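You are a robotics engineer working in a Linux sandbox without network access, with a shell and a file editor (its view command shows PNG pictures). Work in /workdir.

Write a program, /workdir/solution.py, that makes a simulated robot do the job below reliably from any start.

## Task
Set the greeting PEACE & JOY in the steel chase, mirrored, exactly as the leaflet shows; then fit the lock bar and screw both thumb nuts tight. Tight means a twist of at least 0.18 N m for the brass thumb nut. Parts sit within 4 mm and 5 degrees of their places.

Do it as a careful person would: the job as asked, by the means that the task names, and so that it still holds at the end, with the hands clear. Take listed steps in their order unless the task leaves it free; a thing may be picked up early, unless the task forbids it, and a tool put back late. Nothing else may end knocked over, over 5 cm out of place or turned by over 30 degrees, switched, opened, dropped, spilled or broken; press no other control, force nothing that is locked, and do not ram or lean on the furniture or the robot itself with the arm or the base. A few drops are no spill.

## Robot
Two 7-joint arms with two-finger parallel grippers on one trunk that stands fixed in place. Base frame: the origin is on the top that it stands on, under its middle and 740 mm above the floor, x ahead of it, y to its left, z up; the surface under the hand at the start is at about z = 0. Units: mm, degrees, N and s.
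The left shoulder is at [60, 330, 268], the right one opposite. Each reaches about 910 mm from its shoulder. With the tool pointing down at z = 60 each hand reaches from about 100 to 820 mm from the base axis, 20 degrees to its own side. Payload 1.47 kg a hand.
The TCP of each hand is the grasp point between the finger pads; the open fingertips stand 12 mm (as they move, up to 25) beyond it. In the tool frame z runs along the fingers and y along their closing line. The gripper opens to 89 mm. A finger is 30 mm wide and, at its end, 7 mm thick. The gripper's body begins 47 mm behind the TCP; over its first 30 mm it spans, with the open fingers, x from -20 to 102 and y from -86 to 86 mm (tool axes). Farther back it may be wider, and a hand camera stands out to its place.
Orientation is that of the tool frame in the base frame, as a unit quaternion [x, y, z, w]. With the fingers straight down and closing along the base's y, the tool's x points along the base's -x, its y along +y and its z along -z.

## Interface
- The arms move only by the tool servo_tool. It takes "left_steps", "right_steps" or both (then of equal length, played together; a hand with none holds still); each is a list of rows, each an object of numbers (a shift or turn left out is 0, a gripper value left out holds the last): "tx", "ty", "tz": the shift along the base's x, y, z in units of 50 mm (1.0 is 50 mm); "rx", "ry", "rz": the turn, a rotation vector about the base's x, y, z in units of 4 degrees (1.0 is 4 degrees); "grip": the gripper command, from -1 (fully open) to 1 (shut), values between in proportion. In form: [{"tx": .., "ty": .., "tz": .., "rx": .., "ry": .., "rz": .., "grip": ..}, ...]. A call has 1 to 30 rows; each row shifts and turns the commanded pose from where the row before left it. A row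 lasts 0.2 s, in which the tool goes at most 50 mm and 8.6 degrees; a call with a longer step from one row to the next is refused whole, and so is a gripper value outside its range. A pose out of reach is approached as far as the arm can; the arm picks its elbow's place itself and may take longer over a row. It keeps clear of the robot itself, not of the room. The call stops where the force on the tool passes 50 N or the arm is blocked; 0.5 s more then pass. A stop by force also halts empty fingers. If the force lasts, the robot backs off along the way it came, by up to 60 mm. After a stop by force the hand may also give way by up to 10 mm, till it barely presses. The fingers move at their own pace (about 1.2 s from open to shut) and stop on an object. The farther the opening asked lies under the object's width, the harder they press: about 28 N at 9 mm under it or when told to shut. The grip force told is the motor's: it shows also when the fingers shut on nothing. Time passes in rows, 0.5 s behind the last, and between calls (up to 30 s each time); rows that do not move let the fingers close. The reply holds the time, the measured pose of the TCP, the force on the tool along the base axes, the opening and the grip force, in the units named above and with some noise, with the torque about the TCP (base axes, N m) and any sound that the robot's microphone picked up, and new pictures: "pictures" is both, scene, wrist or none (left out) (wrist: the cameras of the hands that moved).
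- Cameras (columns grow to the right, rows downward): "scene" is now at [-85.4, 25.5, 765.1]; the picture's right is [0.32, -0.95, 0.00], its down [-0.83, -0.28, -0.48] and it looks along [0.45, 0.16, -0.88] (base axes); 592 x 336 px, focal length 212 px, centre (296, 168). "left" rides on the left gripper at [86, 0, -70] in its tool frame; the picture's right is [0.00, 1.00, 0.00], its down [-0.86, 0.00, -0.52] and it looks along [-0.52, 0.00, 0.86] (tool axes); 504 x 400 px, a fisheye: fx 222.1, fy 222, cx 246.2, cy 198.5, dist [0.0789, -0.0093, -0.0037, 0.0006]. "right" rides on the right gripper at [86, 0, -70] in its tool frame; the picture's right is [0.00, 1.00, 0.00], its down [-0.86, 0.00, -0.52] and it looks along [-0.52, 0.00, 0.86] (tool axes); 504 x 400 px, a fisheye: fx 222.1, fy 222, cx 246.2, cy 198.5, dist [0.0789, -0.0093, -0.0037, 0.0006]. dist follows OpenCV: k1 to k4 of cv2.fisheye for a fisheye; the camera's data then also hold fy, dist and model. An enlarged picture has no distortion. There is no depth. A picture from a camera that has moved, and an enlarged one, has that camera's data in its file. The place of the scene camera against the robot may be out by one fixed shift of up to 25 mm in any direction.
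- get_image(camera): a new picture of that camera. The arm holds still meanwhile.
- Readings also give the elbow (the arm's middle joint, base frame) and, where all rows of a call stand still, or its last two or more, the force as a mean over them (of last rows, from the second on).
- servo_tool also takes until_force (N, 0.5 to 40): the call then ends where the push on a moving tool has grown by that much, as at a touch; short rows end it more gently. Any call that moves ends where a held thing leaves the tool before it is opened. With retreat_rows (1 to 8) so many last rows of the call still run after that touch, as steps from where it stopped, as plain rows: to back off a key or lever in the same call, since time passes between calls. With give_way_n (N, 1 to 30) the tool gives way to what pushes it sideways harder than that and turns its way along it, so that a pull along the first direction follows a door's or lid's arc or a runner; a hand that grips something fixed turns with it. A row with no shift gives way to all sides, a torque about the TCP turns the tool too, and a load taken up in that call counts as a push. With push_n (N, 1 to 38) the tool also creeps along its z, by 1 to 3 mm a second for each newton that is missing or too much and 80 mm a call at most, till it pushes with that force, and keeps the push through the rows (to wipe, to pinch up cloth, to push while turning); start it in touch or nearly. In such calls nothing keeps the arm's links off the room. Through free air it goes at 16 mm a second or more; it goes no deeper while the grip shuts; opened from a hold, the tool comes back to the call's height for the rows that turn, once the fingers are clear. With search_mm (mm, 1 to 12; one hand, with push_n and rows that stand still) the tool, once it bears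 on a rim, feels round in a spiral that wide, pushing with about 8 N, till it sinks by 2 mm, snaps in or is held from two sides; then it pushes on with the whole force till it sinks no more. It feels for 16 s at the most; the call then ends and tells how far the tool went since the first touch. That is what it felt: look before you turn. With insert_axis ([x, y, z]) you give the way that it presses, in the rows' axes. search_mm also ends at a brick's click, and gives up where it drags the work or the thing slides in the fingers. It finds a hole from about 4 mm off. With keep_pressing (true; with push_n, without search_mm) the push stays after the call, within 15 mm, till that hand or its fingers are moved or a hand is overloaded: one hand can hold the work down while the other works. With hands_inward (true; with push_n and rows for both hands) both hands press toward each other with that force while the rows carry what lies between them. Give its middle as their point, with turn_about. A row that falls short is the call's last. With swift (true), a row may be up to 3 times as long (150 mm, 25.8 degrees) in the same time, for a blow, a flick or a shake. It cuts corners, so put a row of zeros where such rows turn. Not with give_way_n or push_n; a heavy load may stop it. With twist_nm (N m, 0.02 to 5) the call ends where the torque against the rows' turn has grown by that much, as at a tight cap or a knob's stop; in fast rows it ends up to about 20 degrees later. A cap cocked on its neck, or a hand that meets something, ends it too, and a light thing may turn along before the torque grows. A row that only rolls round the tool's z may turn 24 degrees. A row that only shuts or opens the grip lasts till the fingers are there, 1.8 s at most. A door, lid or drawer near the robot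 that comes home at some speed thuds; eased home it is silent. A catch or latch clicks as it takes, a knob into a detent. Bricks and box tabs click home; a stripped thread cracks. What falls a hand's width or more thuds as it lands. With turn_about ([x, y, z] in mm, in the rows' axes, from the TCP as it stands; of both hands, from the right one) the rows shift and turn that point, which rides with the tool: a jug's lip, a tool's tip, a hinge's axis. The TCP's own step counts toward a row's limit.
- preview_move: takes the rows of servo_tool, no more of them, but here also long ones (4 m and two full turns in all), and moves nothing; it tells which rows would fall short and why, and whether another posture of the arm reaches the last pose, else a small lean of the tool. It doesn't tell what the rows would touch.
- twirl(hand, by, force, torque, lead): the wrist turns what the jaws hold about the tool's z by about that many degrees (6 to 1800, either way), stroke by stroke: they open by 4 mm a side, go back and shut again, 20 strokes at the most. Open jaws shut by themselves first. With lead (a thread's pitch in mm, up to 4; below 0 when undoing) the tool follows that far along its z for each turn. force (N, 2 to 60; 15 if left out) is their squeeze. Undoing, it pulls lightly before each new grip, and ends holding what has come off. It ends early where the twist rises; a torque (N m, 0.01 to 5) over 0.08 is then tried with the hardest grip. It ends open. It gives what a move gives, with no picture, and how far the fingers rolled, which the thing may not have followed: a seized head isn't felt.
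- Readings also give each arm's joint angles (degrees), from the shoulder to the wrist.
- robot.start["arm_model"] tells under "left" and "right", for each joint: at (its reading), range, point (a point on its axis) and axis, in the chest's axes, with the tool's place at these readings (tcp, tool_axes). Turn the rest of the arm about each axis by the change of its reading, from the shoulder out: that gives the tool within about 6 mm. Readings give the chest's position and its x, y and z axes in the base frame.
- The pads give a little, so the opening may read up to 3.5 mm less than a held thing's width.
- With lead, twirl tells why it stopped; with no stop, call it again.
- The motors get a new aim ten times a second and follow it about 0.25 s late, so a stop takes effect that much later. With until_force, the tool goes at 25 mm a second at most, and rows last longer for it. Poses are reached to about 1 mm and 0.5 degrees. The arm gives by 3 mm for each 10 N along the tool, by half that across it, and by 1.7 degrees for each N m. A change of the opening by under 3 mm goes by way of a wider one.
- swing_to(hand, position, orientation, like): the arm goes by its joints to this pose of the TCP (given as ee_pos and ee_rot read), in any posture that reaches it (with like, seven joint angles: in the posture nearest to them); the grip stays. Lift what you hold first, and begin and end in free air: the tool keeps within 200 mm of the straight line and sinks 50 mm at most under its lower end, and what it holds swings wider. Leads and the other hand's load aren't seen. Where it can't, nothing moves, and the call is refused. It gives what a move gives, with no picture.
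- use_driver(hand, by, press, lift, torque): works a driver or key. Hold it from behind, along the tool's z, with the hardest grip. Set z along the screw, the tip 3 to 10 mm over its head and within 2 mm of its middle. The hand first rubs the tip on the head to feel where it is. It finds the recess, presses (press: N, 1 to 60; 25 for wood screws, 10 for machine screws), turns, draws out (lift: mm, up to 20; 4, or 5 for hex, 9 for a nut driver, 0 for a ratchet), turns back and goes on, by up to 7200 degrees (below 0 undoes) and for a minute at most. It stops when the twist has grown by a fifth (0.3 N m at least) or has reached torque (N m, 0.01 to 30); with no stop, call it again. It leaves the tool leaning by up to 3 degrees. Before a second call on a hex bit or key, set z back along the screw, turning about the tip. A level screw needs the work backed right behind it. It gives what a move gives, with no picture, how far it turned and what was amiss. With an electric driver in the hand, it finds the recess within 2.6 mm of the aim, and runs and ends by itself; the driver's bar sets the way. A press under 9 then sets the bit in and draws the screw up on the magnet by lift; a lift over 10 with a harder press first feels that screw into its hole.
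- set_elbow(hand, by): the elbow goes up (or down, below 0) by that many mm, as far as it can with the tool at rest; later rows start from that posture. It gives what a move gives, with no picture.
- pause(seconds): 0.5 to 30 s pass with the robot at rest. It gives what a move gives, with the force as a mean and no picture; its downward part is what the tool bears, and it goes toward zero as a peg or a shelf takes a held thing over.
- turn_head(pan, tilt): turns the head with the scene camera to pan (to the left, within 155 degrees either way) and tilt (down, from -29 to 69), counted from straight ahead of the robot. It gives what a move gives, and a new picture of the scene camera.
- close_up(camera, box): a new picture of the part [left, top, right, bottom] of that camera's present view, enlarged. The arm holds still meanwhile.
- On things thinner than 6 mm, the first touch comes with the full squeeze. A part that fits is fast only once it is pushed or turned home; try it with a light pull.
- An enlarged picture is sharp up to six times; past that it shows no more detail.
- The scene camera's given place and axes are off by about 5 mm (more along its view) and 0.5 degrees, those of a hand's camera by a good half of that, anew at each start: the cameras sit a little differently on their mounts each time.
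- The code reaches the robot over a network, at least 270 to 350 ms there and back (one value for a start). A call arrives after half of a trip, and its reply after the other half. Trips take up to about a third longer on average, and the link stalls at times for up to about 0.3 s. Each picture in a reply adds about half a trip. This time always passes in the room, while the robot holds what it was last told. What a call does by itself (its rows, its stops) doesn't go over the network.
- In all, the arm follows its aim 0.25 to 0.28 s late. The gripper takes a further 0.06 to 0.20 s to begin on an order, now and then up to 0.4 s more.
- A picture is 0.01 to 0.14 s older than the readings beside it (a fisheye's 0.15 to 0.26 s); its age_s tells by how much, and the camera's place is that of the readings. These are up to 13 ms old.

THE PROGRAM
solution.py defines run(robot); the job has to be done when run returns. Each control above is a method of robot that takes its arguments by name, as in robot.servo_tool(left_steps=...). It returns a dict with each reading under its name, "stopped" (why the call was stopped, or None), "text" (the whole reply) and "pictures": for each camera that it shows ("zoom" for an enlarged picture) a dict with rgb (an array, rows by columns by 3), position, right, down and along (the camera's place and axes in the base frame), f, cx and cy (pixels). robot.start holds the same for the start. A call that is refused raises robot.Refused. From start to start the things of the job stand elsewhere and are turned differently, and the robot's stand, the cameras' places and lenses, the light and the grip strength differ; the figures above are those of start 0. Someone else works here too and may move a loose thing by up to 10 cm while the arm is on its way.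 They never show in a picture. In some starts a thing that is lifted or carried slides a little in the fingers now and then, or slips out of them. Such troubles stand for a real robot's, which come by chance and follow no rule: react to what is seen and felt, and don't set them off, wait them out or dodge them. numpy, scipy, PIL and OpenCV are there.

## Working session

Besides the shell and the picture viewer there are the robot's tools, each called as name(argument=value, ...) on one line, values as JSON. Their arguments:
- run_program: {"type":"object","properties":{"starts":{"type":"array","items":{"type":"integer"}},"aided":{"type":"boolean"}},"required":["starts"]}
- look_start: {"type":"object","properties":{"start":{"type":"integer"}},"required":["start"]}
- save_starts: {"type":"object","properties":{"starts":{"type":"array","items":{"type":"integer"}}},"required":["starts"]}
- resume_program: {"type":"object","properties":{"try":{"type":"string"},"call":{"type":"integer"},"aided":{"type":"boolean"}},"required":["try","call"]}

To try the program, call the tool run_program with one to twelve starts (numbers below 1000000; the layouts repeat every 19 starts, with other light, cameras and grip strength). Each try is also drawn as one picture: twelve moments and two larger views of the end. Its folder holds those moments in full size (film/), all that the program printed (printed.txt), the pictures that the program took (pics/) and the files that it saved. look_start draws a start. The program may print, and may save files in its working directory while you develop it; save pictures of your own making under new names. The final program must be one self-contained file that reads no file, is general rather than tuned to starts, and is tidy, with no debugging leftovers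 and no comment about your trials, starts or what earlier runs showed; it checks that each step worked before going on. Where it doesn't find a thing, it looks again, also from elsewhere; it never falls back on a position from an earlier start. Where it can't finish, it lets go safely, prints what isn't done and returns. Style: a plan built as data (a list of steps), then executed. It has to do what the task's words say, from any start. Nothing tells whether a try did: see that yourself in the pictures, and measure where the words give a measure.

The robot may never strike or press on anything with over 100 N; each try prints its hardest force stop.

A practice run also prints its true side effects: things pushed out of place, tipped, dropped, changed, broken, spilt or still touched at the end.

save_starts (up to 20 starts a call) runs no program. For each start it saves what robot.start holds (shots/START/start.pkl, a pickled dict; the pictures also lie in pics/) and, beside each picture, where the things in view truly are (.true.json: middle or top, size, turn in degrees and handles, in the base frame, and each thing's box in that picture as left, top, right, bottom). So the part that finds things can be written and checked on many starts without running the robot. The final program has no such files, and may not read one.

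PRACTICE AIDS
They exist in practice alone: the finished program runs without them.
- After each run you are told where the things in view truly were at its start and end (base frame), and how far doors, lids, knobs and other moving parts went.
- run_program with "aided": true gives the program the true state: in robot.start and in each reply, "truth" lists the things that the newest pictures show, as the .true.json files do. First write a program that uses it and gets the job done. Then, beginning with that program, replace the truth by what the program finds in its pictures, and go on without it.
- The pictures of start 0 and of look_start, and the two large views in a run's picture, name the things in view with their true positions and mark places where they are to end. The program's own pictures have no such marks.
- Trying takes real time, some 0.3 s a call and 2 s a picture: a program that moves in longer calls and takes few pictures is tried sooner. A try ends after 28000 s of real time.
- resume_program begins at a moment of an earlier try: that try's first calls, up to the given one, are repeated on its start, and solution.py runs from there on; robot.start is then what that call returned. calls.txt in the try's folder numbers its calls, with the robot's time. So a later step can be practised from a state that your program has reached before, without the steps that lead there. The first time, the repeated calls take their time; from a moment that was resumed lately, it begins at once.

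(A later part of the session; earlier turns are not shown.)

```bash
cd /workdir/dev && cat src/50_hand.py src/60_bench.py
```

```text
# ---------------------------------------------------------------------------------------------
# The hands
# ---------------------------------------------------------------------------------------------

DOWN = frame(pitch=180)   # fingers straight down and closing along y, camera toward -x
FULL_OPENING = 89.0
WRIST_BEHIND = 247.0
WIDE_BOX, FINGER_BOX = (150, 0, 342, 240), (170, 190, 322, 300)


class Setback(Exception):
    """Something went wrong that another attempt at the step may put right."""


@lru_cache(maxsize=None)
def hand_outline(opening):
    """Points on the hand in the tool frame, and the room that each of them needs."""
    tip, inner = fingertip(opening), opening / 2
    groups = (
        (np.linspace(-15, 15, 7), (inner, inner + 7), (tip, tip - 8, tip - 16), 0.8),
        (np.linspace(-10, 10, 4), (inner + 14,), (tip - 9, tip - 20), 0.0),
        ((-15, 15), (inner + 17, 55 + 0.35 * opening), (-45, -75), 6.0),
        ((-30, 30), (0, 25, 51), (-50, -150), 6.0),
        ((70, 86, 102), (0, 13), (-55, -90), 6.0),
        ((-45, 0, 45), (0, 45), (-170, -230, -290), 10.0),
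    )
    rows = np.array([(x, side * y, z, room) for xs, ys, zs, room in groups
                     for x, y, z, side in product(xs, ys, zs, (1, -1))])
    return rows[:, :3], rows[:, 3]


def clearances(poses, opening, boxes, load=None):
    """The room to spare between the boxes and the hand with its load, at each of the poses."""
    outline, room = hand_outline(round(opening))
    if load:
        outline, room = np.vstack([outline, load.corners()]), np.r_[room, [3.0] * 8]
    points = np.array([transform(pose, outline) for pose in poses])
    return np.min([(box.distance(points) - room).min(axis=1) for box in boxes], axis=0)


def clearance(poses, opening, boxes, load=None):
    return clearances(poses, opening, boxes, load).min()


def backed(pose, by):
    return pose @ frame(z=-by)


def way_back(pose):
    """The poses by which the fingers leave the things on the table: the way they came, then up."""
    return backed(pose, 15), shifted(backed(pose, 40), (0, 0, 25))


def as_row(shift, turn):
    values = np.r_[shift / 50.0, turn / 4.0].tolist()
    return dict(zip(("tx", "ty", "tz", "rx", "ry", "rz"), values))


class Hand:
    """One arm with its gripper and camera; readings is shared and always holds the newest."""

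    def __init__(self, robot, side, readings):
        self.robot, self.side, self.readings = robot, side, readings
        self.base = np.array(robot.start["arm_model"][side]["point"][0][:2])
        self.lens = robot.start["pictures"][side]
        self.mount = np.zeros(6)
        self.offsets = []
        self.load = None   # the part held, posed in the tool frame
        self.load_width = 0.0

    @property
    def pose(self):
        pose = frame(*self.readings[f"{self.side}_ee_pos"])
        pose[:3, :3] = Rotation.from_quat(self.readings[f"{self.side}_ee_rot"]).as_matrix()
        return pose

    @property
    def opening(self):
        return self.readings[f"{self.side}_gripper_width"]

    @property
    def is_low(self):
        return self.pose[2, 3] < 85

    def call(self, control, **arguments):
        reply = control(**arguments)
        self.readings.update(reply)
        return reply

    def servo(self, rows, **options):
        """Play rows, however many; returns why they were stopped, if they were."""
        for first in range(0, len(rows), 30):
            steps = {f"{self.side}_steps": rows[first:first + 30]}
            stopped = self.call(self.robot.servo_tool, **steps, **options)["stopped"]
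            if stopped:
                return stopped
        return ""

    def rows(self, poses, stride, turn_stride=8.5):
        rows = []
        for start, end in zip([self.pose, *poses], poses):
            shift, turn = end[:3, 3] - start[:3, 3], turn_between(start, end)
            count = int(max(np.linalg.norm(shift) / stride, np.linalg.norm(turn) / turn_stride)) + 1
            rows += [as_row(shift / count, turn / count)] * count
        return rows

    def check_load(self):
        if self.load and self.opening < self.load_width - 5:
            raise Setback(f"the {self.load.kind} slipped out of the fingers")

    def move(self, *poses, stride=48.0):
        """Go through the poses in free air, gently with a load."""
        stopped = self.servo(self.rows(poses, min(stride, 23.0) if self.load else stride))
        self.check_load()
        if "left the tool" in stopped and not self.load:
            stopped = self.servo(self.rows(poses, stride))
        if "blocked" in stopped:
            self.raise_elbow()
        if stopped or np.linalg.norm(self.pose[:3, 3] - poses[-1][:3, 3]) > 12:
            raise Setback(f"the {self.side} hand did not arrive: {stopped or 'out of reach'}")

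    def settle(self, pose, within=0.4):
        """Take up what is left of the way to a pose."""
        for _ in range(3):
            if apart(self.pose, pose) > within or abs(self.pose[2, 3] - pose[2, 3]) > 1:
                self.move(pose, stride=10.0)

    def feel(self, pose, force=3.0, stride=2.0):
        """Go slowly toward a pose; True if something was touched on the way."""
        stopped = self.servo(self.rows([pose], stride), until_force=force)
        self.check_load()
        return bool(stopped)

    def grip(self, opening):
        self.servo([{"grip": float(np.clip(1 - 2 * opening / FULL_OPENING, -1, 1))}])

    def draw_back(self):
        """Take the fingers up; toward the arm's own base where the other arm is in the way."""
        if self.is_low:
            clear, above = way_back(self.pose)
            if not self.reaches([clear, above]):
                above = shifted(above, (*-25 * unit(self.wrist(above)), 0))
            self.move(clear, above, stride=25)

    def reaches(self, poses):
        """Whether the arm can go through the poses from where it is."""
        steps = {f"{self.side}_steps": self.rows(poses, np.inf, np.inf)}
        try:
            return "fall short" not in self.robot.preview_move(**steps)["text"]
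        except self.robot.Refused:
            return False

    def polar(self, pose):
        """A pose as radius, bearing, height, spin, pitch and roll about the arm's own base.

        Spin is the yaw less the bearing; the wrist can turn to any spin short of a half turn.
        """
        out = pose[:2, 3] - self.base
        yaw, pitch, roll = Rotation.from_matrix((pose @ DOWN)[:3, :3]).as_euler("ZYX", degrees=True)
        spin = wrapped(yaw - heading(out) + 180)
        return np.array([np.linalg.norm(out), heading(out), pose[2, 3], spin, pitch, roll])

    def posed(self, polar):
        radius, bearing, height, spin, pitch, roll = polar
        around = frame(*self.base, height, bearing)
        return around @ frame(radius, 0, 0, spin - 180, pitch, roll) @ DOWN

    def arc(self, corners, fineness=1.0):
        """The poses on the way through polar corners, without the first."""
        poses = []
        for start, end in zip(corners, corners[1:]):
            radius, bearing, height, spin, pitch, roll = change = end - start
            length = np.linalg.norm([radius, np.radians(bearing) * max(start[0], end[0]), height])
            turn = np.linalg.norm([bearing + spin, pitch, roll])
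            count = int(np.ceil(max(length / 44, turn / 7.9) * fineness - 1e-6))
            poses += [self.posed(start + change * (k + 1) / count) for k in range(count)]
        return poses

    def wrist(self, pose):
        return transform(pose, (0, 0, -WRIST_BEHIND))[:2] - self.base

    def wrist_radius(self, pose):
        return float(np.linalg.norm(self.wrist(pose)))

    def cramp(self, pose):
        """Above 1 where the wrist comes too near the body, or too near to being straight.

        The wrist straightens as the fingers point away from the arm's base, the sooner the lower.
        """
        radius = self.wrist_radius(pose)
        outward = np.degrees(np.arcsin(unit(self.wrist(pose)) @ pose[:2, 2]))
        return max(205 / radius, outward / (radius / 30 + max(pose[2, 3] - 30, 0) / 8))

    def elbow_swing(self):
        """How far the elbow has swung out to a side."""
        x, y = unit(self.wrist(self.pose))
        return abs((self.readings[f"{self.side}_elbow"][:2] - self.base) @ (-y, x))

    def raise_elbow(self):
        self.call(self.robot.set_elbow, hand=self.side, by=200)

    def look(self, box):
        picture = self.robot.close_up(camera=self.side, box=list(box))["pictures"]["zoom"]
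        tool = tool_behind(picture)
        self.offsets.append(self.pose[:3, 3] - tool[:3, 3])
        return View(picture, shifted(tool, np.median(self.offsets, axis=0)), self.opening, self.mount)

    def look_at(self, point, radius):
        """An enlarged picture of what lies within a radius of a point."""
        x, y, z = transform(inverse(self.pose @ frame(*CAMERA_AT) @ CAMERA_AXES), point)
        angle = np.arctan2(np.hypot(x, y), z)
        bent = angle * np.polyval([*self.lens["dist"][::-1], 1], angle ** 2)
        middle = (self.lens["cx"], self.lens["cy"]) + self.lens["f"] * bent * unit(np.array([x, y]))
        half = self.lens["f"] * np.arctan2(radius, np.linalg.norm([x, y, z]))
        middle = np.clip(middle, half, np.array(self.lens["rgb"].shape[1::-1]) - half)
        return self.look(np.r_[middle - half, middle + half].tolist())


# ---------------------------------------------------------------------------------------------
# The bench: what lies where, and how the hands get about on it
# ---------------------------------------------------------------------------------------------

TABLE = ((20, -200), (620, 720))
CARRY, HOVER = 43.0, 90.0
LOOKING_OPENING = 49.0
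TABLE_TOP = Box(frame(), (-2000, -2000, -500), (2000, 2000, 0))

# Places from which the hands look over the table, as x, y, yaw and pitch; one list for each round.
STATION_Z = 230.0
STATIONS = (
    {"right": ((410, 160, 0, -8), (410, -20, 0, -8), (300, 20, -90, 0), (190, -10, -179, 0),
               (170, 150, -179, -8)),
     "left": ((410, 350, -5, -8), (410, 500, 0, -8), (330, 330, -90, 0), (300, 490, -90, 15),
              (280, 320, -180, 0), (180, 520, -180, -8))},
    {"right": ((380, 90, -90, 0), (380, -60, -120, 0), (220, -50, -90, 0), (200, 90, 100, 0),
               (330, 170, 130, 0)),
     "left": ((420, 280, -40, -8), (420, 450, -30, -8), (380, 520, 90, -8), (210, 510, 90, -8),
              (290, 420, -150, -8))},
)
RESTS = {"left": frame(300, 495, 230, -145) @ DOWN, "right": frame(300, -270, 270, -165) @ DOWN}


class Bench:
    def __init__(self, robot):
        self.robot = robot
        readings = dict(robot.start)
        self.hands = [Hand(robot, side, readings) for side in ("right", "left")]
        self.chase = self.leaflet = None
        self.loose = []           # parts not yet fitted
        self.lost = []            # parts as they were last known, before they fell or were moved
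        self.lines = [[], []]     # blocks in the chase
        self.bar = None           # once on the studs
        self.nuts = {}            # by the y of their studs
        self.checked = set()      # what has been found in order
        self.failed_grasps = deque(maxlen=3)
        self.span = (-50.0, 510.0)

    # What lies where

    def furniture(self):
        """Boxes for the unknown ground on both sides of the kit and for the leaflet on its easel."""
        boxes = [Box(frame(), (-500, self.span[1] + 115, -10), (1000, 2000, 1000)),
                 Box(frame(), (-500, -2000, -10), (1000, self.span[0] - 80, 140))]
        if self.leaflet is not None:
            half = LEAFLET_WIDTH / 2 + 8
            sheet = self.leaflet @ frame(pitch=-LEAFLET_SLOPE)
            boxes.append(Box(sheet, (-100, -half, -130), (LEAFLET_LENGTH, half, 3)))
        return boxes

    def places(self):
        """The fitted parts, each with its final place in the chase."""
        places = {block: frame(home_x(line, index), LINE_Y[line], BED_Z)
                  for line, blocks in enumerate(self.lines) for index, block in enumerate(blocks)}
        if self.bar:
            places[self.bar] = frame(STUD_X, 0, BED_Z)
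        return places | {nut: frame(STUD_X, y, BAR_TOP) for y, nut in self.nuts.items()}

    def fitted(self):
        return list(self.places())

    def missing(self):
        kit = Counter([*LINES[0], *LINES[1], "bar", "nut", "nut"])
        return list((kit - Counter(part.kind for part in self.loose + self.fitted())).elements())

    def things(self, *but):
        """Boxes for the chase and the parts."""
        parts = [self.chase, *self.fitted(), *self.loose]
        return [box for part in parts if part and part not in but for box in part.boxes()]

    def obstacles(self, *but):
        return self.furniture() + self.things(*but)

    def in_chase(self, part):
        return inverse(self.chase.pose) @ part.pose

    def put_chase(self, pose):
        """Enter a new pose of the chase, and with it of all that is fitted in it."""
        for part in self.fitted():
            part.pose = pose @ self.in_chase(part)
        self.chase = Part("chase", pose)

    def sits(self, part, place):
        """Whether a part is well within the tolerance of a place in the chase."""
        error = inverse(place) @ self.in_chase(part)
        turn = wrapped(yaw_of(error), part.shape.period) if part.shape.period else 0
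        return np.linalg.norm(error[:3, 3]) < 2.5 and abs(turn) < 3.5 and lean_of(error) < 5

    def enter(self, part):
        """Record a part that has been seen: as fitted if it sits where it is due, else as loose."""
        x, y, z = self.in_chase(part)[:3, 3]
        line = int(y < 0)
        blocks, index = self.lines[line], len(self.lines[line])
        if LINES[line][index:index + 1] == (part.kind,):
            short = np.clip(x - home_x(line, index), 0, leeway(line, index))
            if self.sits(part, frame(home_x(line, index) + short, LINE_Y[line], BED_Z)):
                for earlier, block in enumerate(blocks):
                    pushed = min(self.in_chase(block)[0, 3], home_x(line, earlier) + short)
                    block.pose = self.chase.pose @ frame(pushed, LINE_Y[line], BED_Z)
                blocks.append(part)
        elif part.kind == "bar" and self.sits(part, frame(STUD_X, 0, BED_Z)):
            self.bar = part
        elif part.kind == "nut" and self.bar:
            if self.sits(part, frame(STUD_X, STUD_Y[line], np.clip(z, BAR_TOP, THREAD_Z))):
                self.nuts[STUD_Y[line]] = part
        if part.stands_on_table:
            part.pose = frame(*part.middle[:2], 0, yaw_of(part.pose))
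        if part not in self.fitted():
            self.loose.append(part)
            self.span = min(self.span[0], part.middle[1]), max(self.span[1], part.middle[1])

    def lose(self, part):
        """Record that a part is not where it was; in a line, nor are those behind it trusted."""
        gone = [part]
        for blocks in self.lines:
            if part in blocks:
                gone, blocks[:] = blocks[blocks.index(part):], blocks[:blocks.index(part)]
        self.loose = [other for other in self.loose if other is not part]
        self.bar = None if self.bar is part else self.bar
        self.checked -= {y for y, nut in self.nuts.items() if nut is part}
        self.nuts = {y: nut for y, nut in self.nuts.items() if nut is not part}
        self.lost += gone

    # Getting about

    def strain(self, hand, pose):
        """How near a pose is to the limits of an arm's reach; above 1 it is out of reach."""
        other = min(np.linalg.norm(pose[:2, 3] - arm.base) for arm in self.hands if arm is not hand)
        spin = abs(hand.polar(pose)[3])
        return max(hand.cramp(pose), hand.wrist_radius(pose) / 690, 160 / other, spin / 168)

    def routes(self, hand, start, end):
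        """Polar corners of clear ways between two poses, the plainest first."""
        boxes = self.obstacles()
        room = min(clearance([start, end], hand.opening, boxes, hand.load) - 0.5, 2.0)
        most_cramp = max(hand.cramp(start), hand.cramp(end), 0.955) + 0.015
        first, last = hand.polar(start), hand.polar(end)
        leans = (1, 0) if abs(np.r_[first[4:], last[4:]]).max() > 10 else (1,)
        for rise, radius, lean, turn in product((0, 40, 130), (None, 380, 290, 230), leans, range(3)):
            out, back = (corner * (1, 1, 1, 1, lean, lean) for corner in (first, last))
            if radius:
                out[0] = back[0] = radius
            if rise:
                out[2] = back[2] = max(first[2], last[2]) + rise - 39
            turned = ([], [np.r_[out[:3], back[3:]]], [np.r_[back[:3], out[3:]]])[turn]
            corners = [first, out, *turned, back, last]
            poses = [start, *hand.arc(corners)]
            if (max(map(hand.cramp, poses)) < most_cramp
                    and clearance(poses, hand.opening, [TABLE_TOP, *boxes], hand.load) > room):
                yield corners

    def go(self, hand, end):
        """Take a hand to a pose by a clear way within its reach; False if there is none."""
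        for corners in islice(self.routes(hand, hand.pose, end), 10):
            if hand.reaches([*hand.arc(corners, 0.3), end]):
                poses = np.array(hand.arc(corners) or [end])
                for stretch in np.array_split(poses, np.ceil(len(poses) / 8)):
                    hand.move(*stretch)
                    if hand.elbow_swing() > 70:
                        hand.raise_elbow()
                return True
        return False

    def travel(self, hand, end):
        if not self.go(hand, end):
            raise Setback(f"the {hand.side} hand has no clear way to where it is needed")

    def is_resting(self, hand):
        return np.linalg.norm(hand.pose[:3, 3] - RESTS[hand.side][:3, 3]) < 15

    def make_way(self, hand=None):
        """Send all hands but this one to their rests."""
        for other in self.hands:
            if other is not hand and not self.is_resting(other):
                other.draw_back()
                self.travel(other, RESTS[other.side])

    def viewpoints(self, point, height):
        """Bring a hand to where its camera looks down on a point, each time from another side."""
        boxes, used = self.obstacles(), []
        options = [(hand, frame(*point[:2], height + back, yaw) @ frame(-back) @ DOWN, back)
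                   for hand, yaw, back in product(self.hands, range(0, 360, 20), (0, 50, 100))]
        options = [(hand, pose, back) for hand, pose, back in options
                   if self.strain(hand, pose) < 0.93 and clearance([pose], LOOKING_OPENING, boxes) > 0]

        def trouble(option):
            hand, pose, back = option
            return 3 * back + abs(hand.polar(pose) - hand.polar(hand.pose))[3] + 350 * self.is_resting(hand)

        while options:
            options.sort(key=trouble)
            hand, pose, _ = options.pop(0)
            if all(np.linalg.norm(turn_between(pose, other)) > 75 for other in used):
                self.make_way(hand)
                hand.draw_back()
                hand.grip(LOOKING_OPENING)
                if self.go(hand, pose):
                    used.append(pose)
                    yield hand

    # Finding things

    def tour(self, stations):
        """Pictures of the table from each station, and of each hand's fingers."""
        table, fingers = {}, {}
        for hand in self.hands:
            self.make_way(hand)
            hand.grip(LOOKING_OPENING)
            table[hand] = []
            for x, y, yaw, pitch in stations[hand.side]:
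                self.travel(hand, frame(x, y, STATION_Z, yaw, pitch) @ DOWN)
                table[hand].append(hand.look(WIDE_BOX))
                if self.chase is None and hand not in fingers:
                    hand.mount[:] = 0
                    view = hand.look(FINGER_BOX)
                    if calibrate(view):
                        fingers[hand] = view
        return table, fingers

    def survey(self, stations):
        """Look the whole table over and enter the chase and the parts that stand on the table."""
        table, fingers = self.tour(stations)
        views = sum(table.values(), [])
        chase = next(find_by_outline(views, "chase", TABLE, 0.5), None)
        if chase is None:
            return views
        for hand, view in fingers.items():
            calibrate(view, table[hand], chase.pose)
        self.put_chase(fit(views, chase.shape, chase.pose)[0])
        self.checked.add("chase")
        leaflet = find_leaflet(views, ((380, -250), (640, 700)))
        self.leaflet = self.leaflet if leaflet is None else leaflet
        for part in self.take_stock(views, TABLE, AGREED):
            self.lose(part)
        return views

    def take_stock(self, views, area, least):
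        """Enter the parts that stand in an area; returns the known ones that should show but don't."""
        unseen = [part for part in self.loose
                  if any(view.shows(part.corners(), view.fingers).all() for view in views)
                  and not self.sees(views, part, least=least)]
        for part in find_parts(views, area, self.things(*unseen)):
            if self.sees(views, part, least=least):
                for moved in [other for other in unseen if other.kind == part.kind][:1]:
                    unseen.remove(moved)
                    self.lose(moved)
                self.recognise(part)
        return unseen

    def recognise(self, part):
        """Enter a part that has turned up; of its like poses it takes the one that it had."""
        known = [lost for lost in self.lost if lost.kind == part.kind]
        if known:
            self.lost.remove(known[0])
        beside_chase = self.chase.pose @ frame(yaw=90 if part.kind == "bar" else 0)
        part.align_with(known[0].pose if known else beside_chase)
        self.enter(part)

    def seek(self, lost):
        """Look for a part round where it was last: at whatever shows there, then at that place."""
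        points = []
        for hand in islice(self.viewpoints(lost.middle, STATION_Z), 1):
            wide, area = [hand.look(WIDE_BOX)], around(lost.middle, 170)
            points = [part.middle for part in find_parts(wide, area, self.things()) if part.kind == lost.kind]
            points += find_warm_spots(wide, area, self.obstacles())
        return any(self.inspect(lost, np.r_[point[:2], 15]) for point in (*points, lost.middle))

    def inspect(self, lost, point):
        """Look at a point from three sides; True if the lost part lies there, in whatever way."""
        wanted = self.missing().count(lost.kind)
        views = [hand.look_at(point, 115) for hand in islice(self.viewpoints(point, 135), 3)]
        if not views:
            return False
        self.take_stock(views, around(point, 100), CONVINCING)
        if self.missing().count(lost.kind) < wanted:
            return True
        pose = lost.pose if self.sees(views, lost, FREE, CONVINCING) else None
        if pose is None and len(views) > 1:
            pose = find_fallen(views, lost.kind, point, [box for box in self.things() if box.distance(point) < 150])
        if pose is not None:
            self.recognise(Part(lost.kind, pose))
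        return pose is not None

    def forme(self):
        """The shape of the chase together with the glyphs that stand in it."""
        edges = [self.chase.shape.edges]
        for block in (*self.lines[0], *self.lines[1]):
            edges.append(block.shape.edges[block.shape.edges[:, 2] >= BLOCK_HEIGHT])
            edges[-1][:, :3] += self.in_chase(block)[:3, 3]
        return replace(self.chase.shape, edges=np.vstack(edges))

    def track_chase(self, view, hiders=()):
        """Correct the chase's pose; False if it is not where it was."""
        hiders = [*hiders, *(box.at(frame(z=-1)) for box in self.things(self.chase))]
        shapes = [self.forme()] + ([] if "lines" in self.checked else [self.chase.shape, SHADED_CHASE])
        pose, agreement = max((fit([view], shape, self.chase.pose, hiders=hiders) for shape in shapes),
                              key=lambda found: found[1])
        if agreement > AGREED:
            self.put_chase(pose)
        return agreement > AGREED or (agreement > 0.33 and apart(pose, self.chase.pose) < 1.5)

    def sees(self, views, part, freedoms=LEVEL, least=AGREED):
        """Whether a part is about where it is known to be; if so its pose is corrected."""
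        pose, agreement = fit(views, part.shape, part.pose, freedoms, hiders=self.things(part))
        if agreement > least:
            part.pose = pose
        return agreement > least
```

```bash
cd /workdir/dev && cat src/70_handling.py
```

```text
# ---------------------------------------------------------------------------------------------
# Handling: choosing a hand and a grip, picking up and putting down
# ---------------------------------------------------------------------------------------------

STEEPEST_LEAN = 63.0


@dataclass(eq=False)
class Grip:
    pose: np.ndarray   # of the tool in the part's frame
    width: float
    play: float = 9.0
    margin: float = 1.5   # the least room round the fingers as they reach for the part
    awkwardness: float = 0.0

    @property
    def opening(self):
        return self.width + self.play


def fitting_grips(kind):
    """Grips from straight above with which a part can be put into the chase.

    The fingers stay above the rails and behind the face with which a block meets its neighbour.
    """
    if kind == "bar":
        width, back, tips, yaws = BAR_SIZE[0], 0.0, 4.5, (90, 270)
    elif kind == "nut":
        width, back, tips, yaws = NUT_SIZE[0], 0.0, 14.5, range(0, 360, 30)
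    else:
        width, back, tips, yaws = BLOCK_LENGTH, 18 - WIDTHS[kind] / 2, 11.0, (0, 180)
    return [Grip(frame(back, 0, tips + fingertip(width), yaw) @ DOWN, width) for yaw in yaws]


def fetching_grips(part, stance, boxes=()):
    """For each lean of the hand, its best grip to take a part as it lies and stand it in a stance."""
    shape, grips = part.shape, []
    boxes = [TABLE_TOP, *(box for box in boxes if box.distance(part.middle) < 140)]
    backs = (0, 4, -4, 8, -8) + ((12, -12, 16, -16) if shape.period else ())
    offsets = np.array(list(product(backs, [0], np.arange(6, -6.1, -1.5))))
    pinches = np.array([frame(*offset) for offset in offsets])
    weakness = abs(offsets[:, 0]) / 15 + (offsets[:, 2] - 6) ** 2 / 100
    for square, pitch in product(SQUARE_TURNS, (0, 15, -15, 30, -30, 45)):
        turn, across = square @ frame(pitch=pitch), abs(square[:3, 1]).round()
        width = across @ shape.size
        leans = [lean_of(pose @ turn @ DOWN) for pose in (part.pose, stance)]
        if width > 60 or max(leans) > STEEPEST_LEAN:
            continue
        centre = np.where(across, shape.middle, shape.core)
        tools = frame(*centre) @ turn @ pinches @ frame(z=-fingertip(width))
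        shut = np.minimum(clearances(stance @ tools, width, [TABLE_TOP]),
                          clearances(part.pose @ tools, width, boxes))
        for play in (9.0, 5.0) if shut.max() > 0.3 else ():
            room = np.min([shut, *(clearances(backed(part.pose @ tools, by), width + play, boxes)
                                   for by in (0, 15))], axis=0)
            costs = np.where(room > 0.3, weakness + np.maximum(2.5 - room, 0) / 2, np.inf)
            if costs.min() < np.inf:
                awkwardness = sum(leans) / 40 + costs.min() + (9 - play) / 4
                grips.append(Grip(tools[costs.argmin()], width, play, 0.0, awkwardness))
                break
    return grips


def effort(bench, hand, part, grip, poses, margin=-0.1):
    """How hard it is for a hand to come down to a part's poses; infinite if it cannot."""
    tools = [pose @ grip.pose for pose in poses]
    worst = max(bench.strain(hand, tool) for tool in tools)
    if worst > 1:
        return np.inf
    approach = [backed(tools[0], by) for by in (0, 15, 45, HOVER)]
    room = clearance(approach, grip.opening, bench.obstacles(part))
    return worst + max(4 - room, 0) / 10 if room > margin else np.inf


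def has_failed(bench, grasp):
    """Whether the fingers were lately sent to the same places in vain."""
    differences = (inverse(failed) @ grasp for failed in bench.failed_grasps)
    return any(np.linalg.norm(change[:3, 3]) < 3 and abs(change.diagonal()).min() > 0.98
               for change in differences)


def choose(bench, parts, grips, ways):
    """One of the parts, a hand, a grip and the first way (poses for the part) they can manage."""
    holds = [(effort(bench, hand, part, grip, [part.pose], grip.margin) + grip.awkwardness, part, hand, grip)
             for part, hand, grip in product(parts, bench.hands, grips)
             if not has_failed(bench, part.pose @ grip.pose)]
    for cost, part, hand, grip in sorted(holds, key=lambda hold: hold[0]):
        if cost == np.inf:
            break
        grasp = part.pose @ grip.pose
        lifted = shifted(grasp, (0, 0, CARRY))
        for way in islice((way for way in ways if effort(bench, hand, part, grip, way) < np.inf), 12):
            bench.make_way(hand)
            there = next(bench.routes(hand, hand.pose, backed(grasp, HOVER)), None)
            picking = there and [*hand.arc(there, 0.2), grasp, lifted]
            if not (picking and hand.reaches(picking)):
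                break
            tools = [pose @ grip.pose for pose in way]
            onward = next(bench.routes(hand, lifted, shifted(tools[0], (0, 0, CARRY))), None)
            if onward and hand.reaches([*picking, *hand.arc(onward, 0.2), *tools, *way_back(tools[-1])]):
                return part, hand, grip, way
    return None


def confirm(bench, hand, part, freedoms=LEVEL):
    """Make sure that a part is where it is thought to be, and measure its pose."""
    if not bench.sees([hand.look_at(part.middle, 40 + max(part.shape.size) / 2)], part, freedoms):
        bench.lose(part)
        raise Setback(f"the {part.kind} is not where it should be")


def reach_for(bench, hand, part, grip):
    """Bring the open fingers round a part. The grasp counts as failed till the part is lifted."""
    bench.failed_grasps.append(part.pose @ grip.pose)
    bench.travel(hand, backed(part.pose @ grip.pose, HOVER))
    hand.grip(grip.opening)
    confirm(bench, hand, part)
    grasp = part.pose @ grip.pose
    hand.move(backed(grasp, 26), stride=25)
    hand.settle(backed(grasp, 24), within=0.8)
    touched = hand.feel(grasp, stride=4)
    if touched and transform(inverse(grasp), hand.pose[:3, 3])[2] < -2:
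        bench.lose(part)
        raise Setback(f"the fingers met something beside the {part.kind}")
    confirm(bench, hand, part)


def pick(bench, hand, part, grip):
    reach_for(bench, hand, part, grip)
    hand.grip(0)
    if abs(hand.opening - grip.width + 1) > 3.5:
        hand.grip(max(grip.opening, hand.opening + 6))
        bench.lose(part)
        raise Setback(f"the {part.kind} is not squarely between the fingers")
    bench.loose.remove(part)
    hand.load, hand.load_width = Part(part.kind, inverse(hand.pose) @ part.pose), hand.opening
    lifted = shifted(hand.pose, (0, 0, CARRY))
    if not part.stands_on_table and hand.feel(shifted(hand.pose, (0, 0, 25)), force=10, stride=3):
        bench.lose(release(hand))
        raise Setback(f"the {part.kind} is caught on something")
    bench.failed_grasps.clear()
    hand.move(lifted, stride=15)


def release(hand):
    """Let go of the load; returns the part as it was held."""
    part, hand.load = Part(hand.load.kind, hand.pose @ hand.load.pose), None
    hand.grip(hand.load_width + 9)
    return part


def leave(bench, hand, rest, freedoms=LEVEL):
    """Let go of the load at or over a resting pose, draw back, and record where it has stayed."""
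    part = release(hand)
    part.pose = shifted(rest, (*(part.pose - rest)[:2, 3], 0))
    hand.draw_back()
    confirm(bench, hand, part, freedoms)
    bench.enter(part)
    return part


def put_down(bench, hand, poses):
    """Stand the load on the table in the first pose to which there is a way; returns the part."""
    for pose in poses:
        if bench.go(hand, shifted(pose, (0, 0, CARRY)) @ inverse(hand.load.pose)):
            hand.move(shifted(pose, (0, 0, 20)) @ inverse(hand.load.pose), stride=10)
            if not hand.feel(shifted(pose, (0, 0, 5)) @ inverse(hand.load.pose), stride=2.5):
                hand.feel(shifted(pose, (0, 0, -1)) @ inverse(hand.load.pose), stride=1)
            return leave(bench, hand, pose)
    raise Setback(f"there is no clear way to put the {hand.load.kind} down")


def stances(part):
    """The poses in which a part can rest on the table at the origin, upright first."""
    poses = [face @ frame(*-part.shape.middle) for face in FACES_DOWN]
    return [shifted(pose, (0, 0, -Part(part.kind, pose).corners()[:, 2].min())) for pose in poses]


def free_poses(bench, part, stance):
    """Poses for a part in a stance on the table with room round it, the handiest first."""
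    points = np.array(list(product(np.arange(140, 460, 15.0), np.arange(*bench.span, 15.0), [5.0])))
    room = np.min([box.distance(points) for box in bench.obstacles(part)], axis=0)
    room -= np.hypot(*part.shape.size[:2]) / 2
    order = np.argsort(np.linalg.norm(points - part.middle, axis=1) - 15 * np.minimum(room, 25))
    yaw, spots = turn_between(stance, part.pose)[2], []
    for point in points[order][room[order] > 8]:
        if all(np.linalg.norm(point - spot) > 35 for spot in spots):
            spots.append(point)
    return [frame(x, y, 0, yaw + turn) @ stance
            for x, y, _ in spots for turn in (0, 60, -60, 120, -120, 180)]


def move_aside(bench, part, stance, next_holds):
    """Stand a part in a free place where it can be taken with one of the next holds (hand, grip).

    Returns the part in its new place, or None if neither hand can do that.
    """
    def suits(pose):
        return any(effort(bench, hand, part, grip, [pose]) < 0.92 for hand, grip in next_holds)

    grips = [grip for grip in fetching_grips(part, stance, bench.obstacles(part))
             if any(bench.strain(hand, part.pose @ grip.pose) <= 1 for hand in bench.hands)]
    poses = islice(filter(suits, free_poses(bench, part, stance)), 90)
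    choice = grips and choose(bench, [part], grips, [[pose] for pose in poses])
    if not choice:
        return None
    _, hand, grip, (pose,) = choice
    pick(bench, hand, part, grip)
    return put_down(bench, hand, [pose])


def bring(bench, kind, ways_in_chase):
    """Take up a part and hold it over the chase; returns the hand and the way it can go on."""
    grips = fitting_grips(kind)
    ways = [[bench.chase.pose @ pose for pose in way] for way in ways_in_chase]
    for moves_left in (2, 1, 0):
        parts = [part for part in bench.loose if part.kind == kind]
        choice = choose(bench, parts, grips, ways)
        if choice:
            break
        holds = [(hand, grip) for hand, grip in product(bench.hands, grips)
                 if any(effort(bench, hand, None, grip, way) < np.inf for way in ways)]
        if not (moves_left and any(move_aside(bench, part, frame(), holds) for part in parts)):
            raise Setback(f"neither hand can bring the {kind} to its place")
    part, hand, grip, way = choice
    way = [inverse(bench.chase.pose) @ pose for pose in way]
    pick(bench, hand, part, grip)
    above = bench.chase.pose @ shifted(way[0], (0, 0, CARRY - way[0][2, 3]))
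    bench.travel(hand, above @ grip.pose)
    view = hand.look_at(above[:3, 3], 85)
    held, agreement = fit_held(view, hand.load)
    if agreement < AGREED:
        raise Setback(f"the {kind} has shifted in the fingers")
    hand.load.pose = held
    if not bench.track_chase(view, Part(kind, view.tool @ held).boxes()):
        bench.checked.discard("chase")
        raise Setback("the chase is not where it was")
    tools = [bench.chase.pose @ pose @ inverse(held) for pose in way]
    too_low = max((way[0] @ grip.pose)[2, 3] - tools[0][2, 3], 0)
    tools = [shifted(tool, (0, 0, too_low)) for tool in tools]
    if lean_of(tools[0] @ DOWN) > 6 or too_low > 3.5 or clearance(tools[:1], grip.width, bench.obstacles()) < -1.5:
        raise Setback(f"the {kind} has slid too far in the fingers")
    return hand, tools


def empty_hand(bench, hand):
    """Put down what a hand still holds, or record that it has lost it."""
    if hand.opening < hand.load_width - 5:
        return bench.lose(release(hand))
    part = Part(hand.load.kind, hand.pose @ hand.load.pose)
    hand.move(shifted(hand.pose, (0, 0, max(CARRY - part.corners()[:, 2].min(), 0))), stride=10)
    grip = Grip(inverse(hand.load.pose), hand.opening)
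    stance = max(stances(part), key=lambda pose: pose[2, :3] @ part.pose[2, :3])
    poses = (pose for pose in free_poses(bench, part, stance)
             if effort(bench, hand, part, grip, [pose]) < 0.95)
    put_down(bench, hand, islice(poses, 8))
```

```bash
cd /workdir/dev && cat src/80_job.py
```

```text
# ---------------------------------------------------------------------------------------------
# The job
# ---------------------------------------------------------------------------------------------

NUT_TORQUE, THREAD_PITCH = 0.3, 1.0
MOST_ATTEMPTS = 10   # at one step, while the job gets no further


def empty_hands(bench):
    for hand in bench.hands:
        if hand.load:
            empty_hand(bench, hand)
        hand.draw_back()


def find_things(bench):
    """Look for lost parts where they were last; failing that, look the whole table over."""
    def all_found():
        return "chase" in bench.checked and not bench.missing()

    for part in list(bench.lost) if "chase" in bench.checked else ():
        if part.kind in bench.missing():
            bench.seek(part)
    for stations in STATIONS:
        if not all_found():
            views = bench.survey(stations)
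    if "chase" in bench.checked and bench.missing():
        for spot in find_warm_spots(views, TABLE, bench.obstacles()):
            for kind in set(bench.missing()):
                bench.inspect(Part(kind, frame(*spot)), spot)
    if not all_found():
        raise Setback("not found: " + ", ".join(bench.missing() if "chase" in bench.checked else ["chase"]))
    bench.lost = []


def fallen_parts(bench):
    return [part for part in bench.loose if not part.stands_on_table]


def stand_up_fallen(bench):
    """Bring a fallen part onto the table upright, or to where it can be turned up; then look anew."""
    for part in sorted(fallen_parts(bench), key=lambda part: -part.middle[2]):
        for stance in stances(part):
            grips = [grip for goal in stances(part) if lean_of(goal) < lean_of(stance) - 45
                     for grip in fetching_grips(Part(part.kind, stance), goal)]
            holds = list(product(bench.hands, grips if lean_of(stance) > 45 else fitting_grips(part.kind)))
            moved = move_aside(bench, part, stance, holds)
            if moved:
                return bench.lose(moved)
    raise Setback("neither hand can get at it")


def insert(hand, seat, rim):
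    """Lower the load to a seat that lies rim below a narrow mouth, feeling for the mouth if need be."""
    def to_go():
        return hand.pose[2, 3] - seat[2, 3]

    def lower(force):
        hand.feel(shifted(hand.pose, (0, 0, -to_go())), force, stride=1.2)

    above = shifted(seat, (0, 0, rim + 3))
    hand.move(above, stride=10)
    hand.settle(above, within=0.35)
    if hand.feel(seat, stride=1.2) and to_go() > 1:
        lower(force=8)
    for width in (3, 5):
        if to_go() > 2.5:
            hand.servo([{}] * 3, push_n=6, search_mm=width)
            hand.check_load()
            hand.move(shifted(hand.pose, (0, 0, 2)), stride=2)
            lower(force=3)
    if to_go() > 2.5:
        raise Setback(f"the {hand.load.kind} does not go in")


def leave_in_chase(bench, hand, height, freedoms=UPRIGHT):
    part = leave(bench, hand, bench.chase.pose @ frame(z=height), freedoms)
    if part in bench.loose:
        raise Setback(f"the {part.kind} does not sit in its place")


def set_block(bench, line, index):
    """Lower a block into its channel behind the others and slide them all toward the wall.

    Where the hand cannot reach that far it only makes room for the next block, which pushes on.
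    """
    kind, blocks = LINES[line][index], bench.lines[line]
    home, spare = home_x(line, index), leeway(line, index)
    short = bench.in_chase(blocks[-1])[0, 3] - home_x(line, index - 1) if blocks else 0
    ways = [[frame(home + x, LINE_Y[line], BED_Z + 0.5) for x in (max(stop, short) + 3.5, stop)]
            for stop in np.linspace(0, spare, int(np.ceil(spare / 15)) + 1)]
    hand, (entry, stop) = bring(bench, kind, ways)
    insert(hand, entry, RAIL_Z - BED_Z - 0.5)
    along = bench.chase.pose[:3, 0]
    for force in (5, 6, 7):
        to_go = (hand.pose[:3, 3] - stop[:3, 3]) @ along
        if to_go > 0.7 or force == 5:
            hand.feel(shifted(hand.pose, -(to_go + 0.7) * along), force, stride=2)
    leave_in_chase(bench, hand, BED_Z, LEVEL)


def fit_bar(bench):
    """Thread the bar on the studs as far as the fingers can follow it; it slides down the rest."""
    hand, (seat,) = bring(bench, "bar", [[frame(STUD_X, 0, STUD_Z - 7.5)]])
    insert(hand, seat, 7.5)
    leave_in_chase(bench, hand, BED_Z)


def start_nut(bench, stud_y):
    ways = [[frame(STUD_X, stud_y, THREAD_Z, yaw)] for yaw in range(0, 360, 90)]
    hand, (seat,) = bring(bench, "nut", ways)
    insert(hand, seat, STUD_Z - THREAD_Z)
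    hand.servo([{}] * 3, push_n=5)
    leave_in_chase(bench, hand, THREAD_Z)


def tighten_nut(bench, stud_y):
    """Turn a nut down onto the bar till it takes the torque, centring on it anew for each bout."""
    nut = bench.nuts[stud_y]
    choice = choose(bench, [nut], fitting_grips("nut"), [[nut.pose]])
    if not choice:
        raise Setback("neither hand can get at the nut")
    _, hand, grip, _ = choice
    reach_for(bench, hand, nut, grip)
    for _ in range(6):
        height = max(nut.pose[2, 3], BAR_TOP + 2) + grip.pose[2, 3]
        hand.settle(frame(*nut.pose[:2, 3], height, yaw_of(hand.pose @ DOWN)) @ DOWN, within=0.6)
        reply = hand.call(bench.robot.twirl, hand=hand.side, by=1800, torque=NUT_TORQUE, lead=THREAD_PITCH)
        confirm(bench, hand, nut, UPRIGHT)
        if "torque asked for" in (reply["stopped"] or "") and nut.pose[2, 3] < BAR_TOP + 1.2:
            hand.draw_back()
            return bench.checked.add(stud_y)
    raise Setback("the nut does not get tight on the bar")


def proof(bench, name):
    """Check that every fitted part sits in its place, from other sides too if there is doubt."""
    doubtful = bench.places()
    for hand in islice(bench.viewpoints(bench.chase.middle, STATION_Z - 20), 3):
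        view = hand.look_at(bench.chase.middle, 150)
        if not bench.track_chase(view):
            bench.checked.discard("chase")
            raise Setback("the chase is not where it was")
        for part, place in list(doubtful.items()):
            part.pose = bench.chase.pose @ place
            if bench.sees([view], part) and bench.sits(part, place):
                del doubtful[part]
        if not doubtful:
            return bench.checked.add(name)
    for part in doubtful:
        if part not in bench.lost:
            bench.lose(part)
    raise Setback("out of place: " + ", ".join(part.kind for part in doubtful))


@dataclass(frozen=True)
class Step:
    title: str
    action: Callable     # works on the step, or raises Setback
    is_done: Callable


def build_plan():
    """The steps in their order. The first three come due again whenever something goes wrong."""
    def checked(what):
        return lambda bench: what in bench.checked

    def block_step(line, index):
        return Step(f"set {LINES[line][index]} as block {index + 1} of line {line + 1}",
                    lambda bench: set_block(bench, line, index),
                    lambda bench: len(bench.lines[line]) > index)

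    def nut_steps(name, y):
        return [Step(f"put the {name} thumb nut on its stud", lambda bench: start_nut(bench, y),
                     lambda bench: y in bench.nuts),
                Step(f"screw the {name} thumb nut tight", lambda bench: tighten_nut(bench, y), checked(y))]

    return [
        Step("have the hands empty and up", empty_hands,
             lambda bench: not any(hand.load or hand.is_low for hand in bench.hands)),
        Step("find the chase and all parts", find_things,
             lambda bench: "chase" in bench.checked and not bench.missing()),
        Step("stand up what has fallen", stand_up_fallen, lambda bench: not fallen_parts(bench)),
        *(block_step(line, index) for line, kinds in enumerate(LINES) for index in range(len(kinds))),
        Step("check both lines", lambda bench: proof(bench, "lines"), checked("lines")),
        Step("fit the lock bar", fit_bar, lambda bench: bench.bar is not None),
        *nut_steps("upper", STUD_Y[0]),
        *nut_steps("lower", STUD_Y[1]),
        Step("check the locked forme", lambda bench: proof(bench, "forme"), checked("forme")),
        Step("take the hands clear", Bench.make_way, lambda bench: all(map(bench.is_resting, bench.hands))),
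    ]


def carry_out(bench, step):
    try:
        step.action(bench)
    except (Setback, bench.robot.Refused) as setback:
        print(f"{step.title}: {setback}")


def let_go(bench):
    """Lower any load till it rests on something, open the fingers and take the hands clear."""
    for hand in bench.hands:
        if hand.load:
            hand.load = None
            hand.feel(shifted(hand.pose, (0, 0, -hand.pose[2, 3])), stride=4)
            hand.grip(hand.opening + 9)
    bench.make_way()


def run(robot):
    bench, plan, attempts = Bench(robot), build_plan(), Counter()
    while max(attempts.values(), default=0) < MOST_ATTEMPTS:
        step = next((step for step in plan if not step.is_done(bench)), None)
        if step is None:
            print("Done: the greeting is set and locked.")
            return
        attempts[step, len(bench.fitted())] += 1
        carry_out(bench, step)
    carry_out(bench, plan[0])
    carry_out(bench, Step("let go", let_go, None))
    print("Not done:", "; ".join(step.title for step in plan if not step.is_done(bench)))
```

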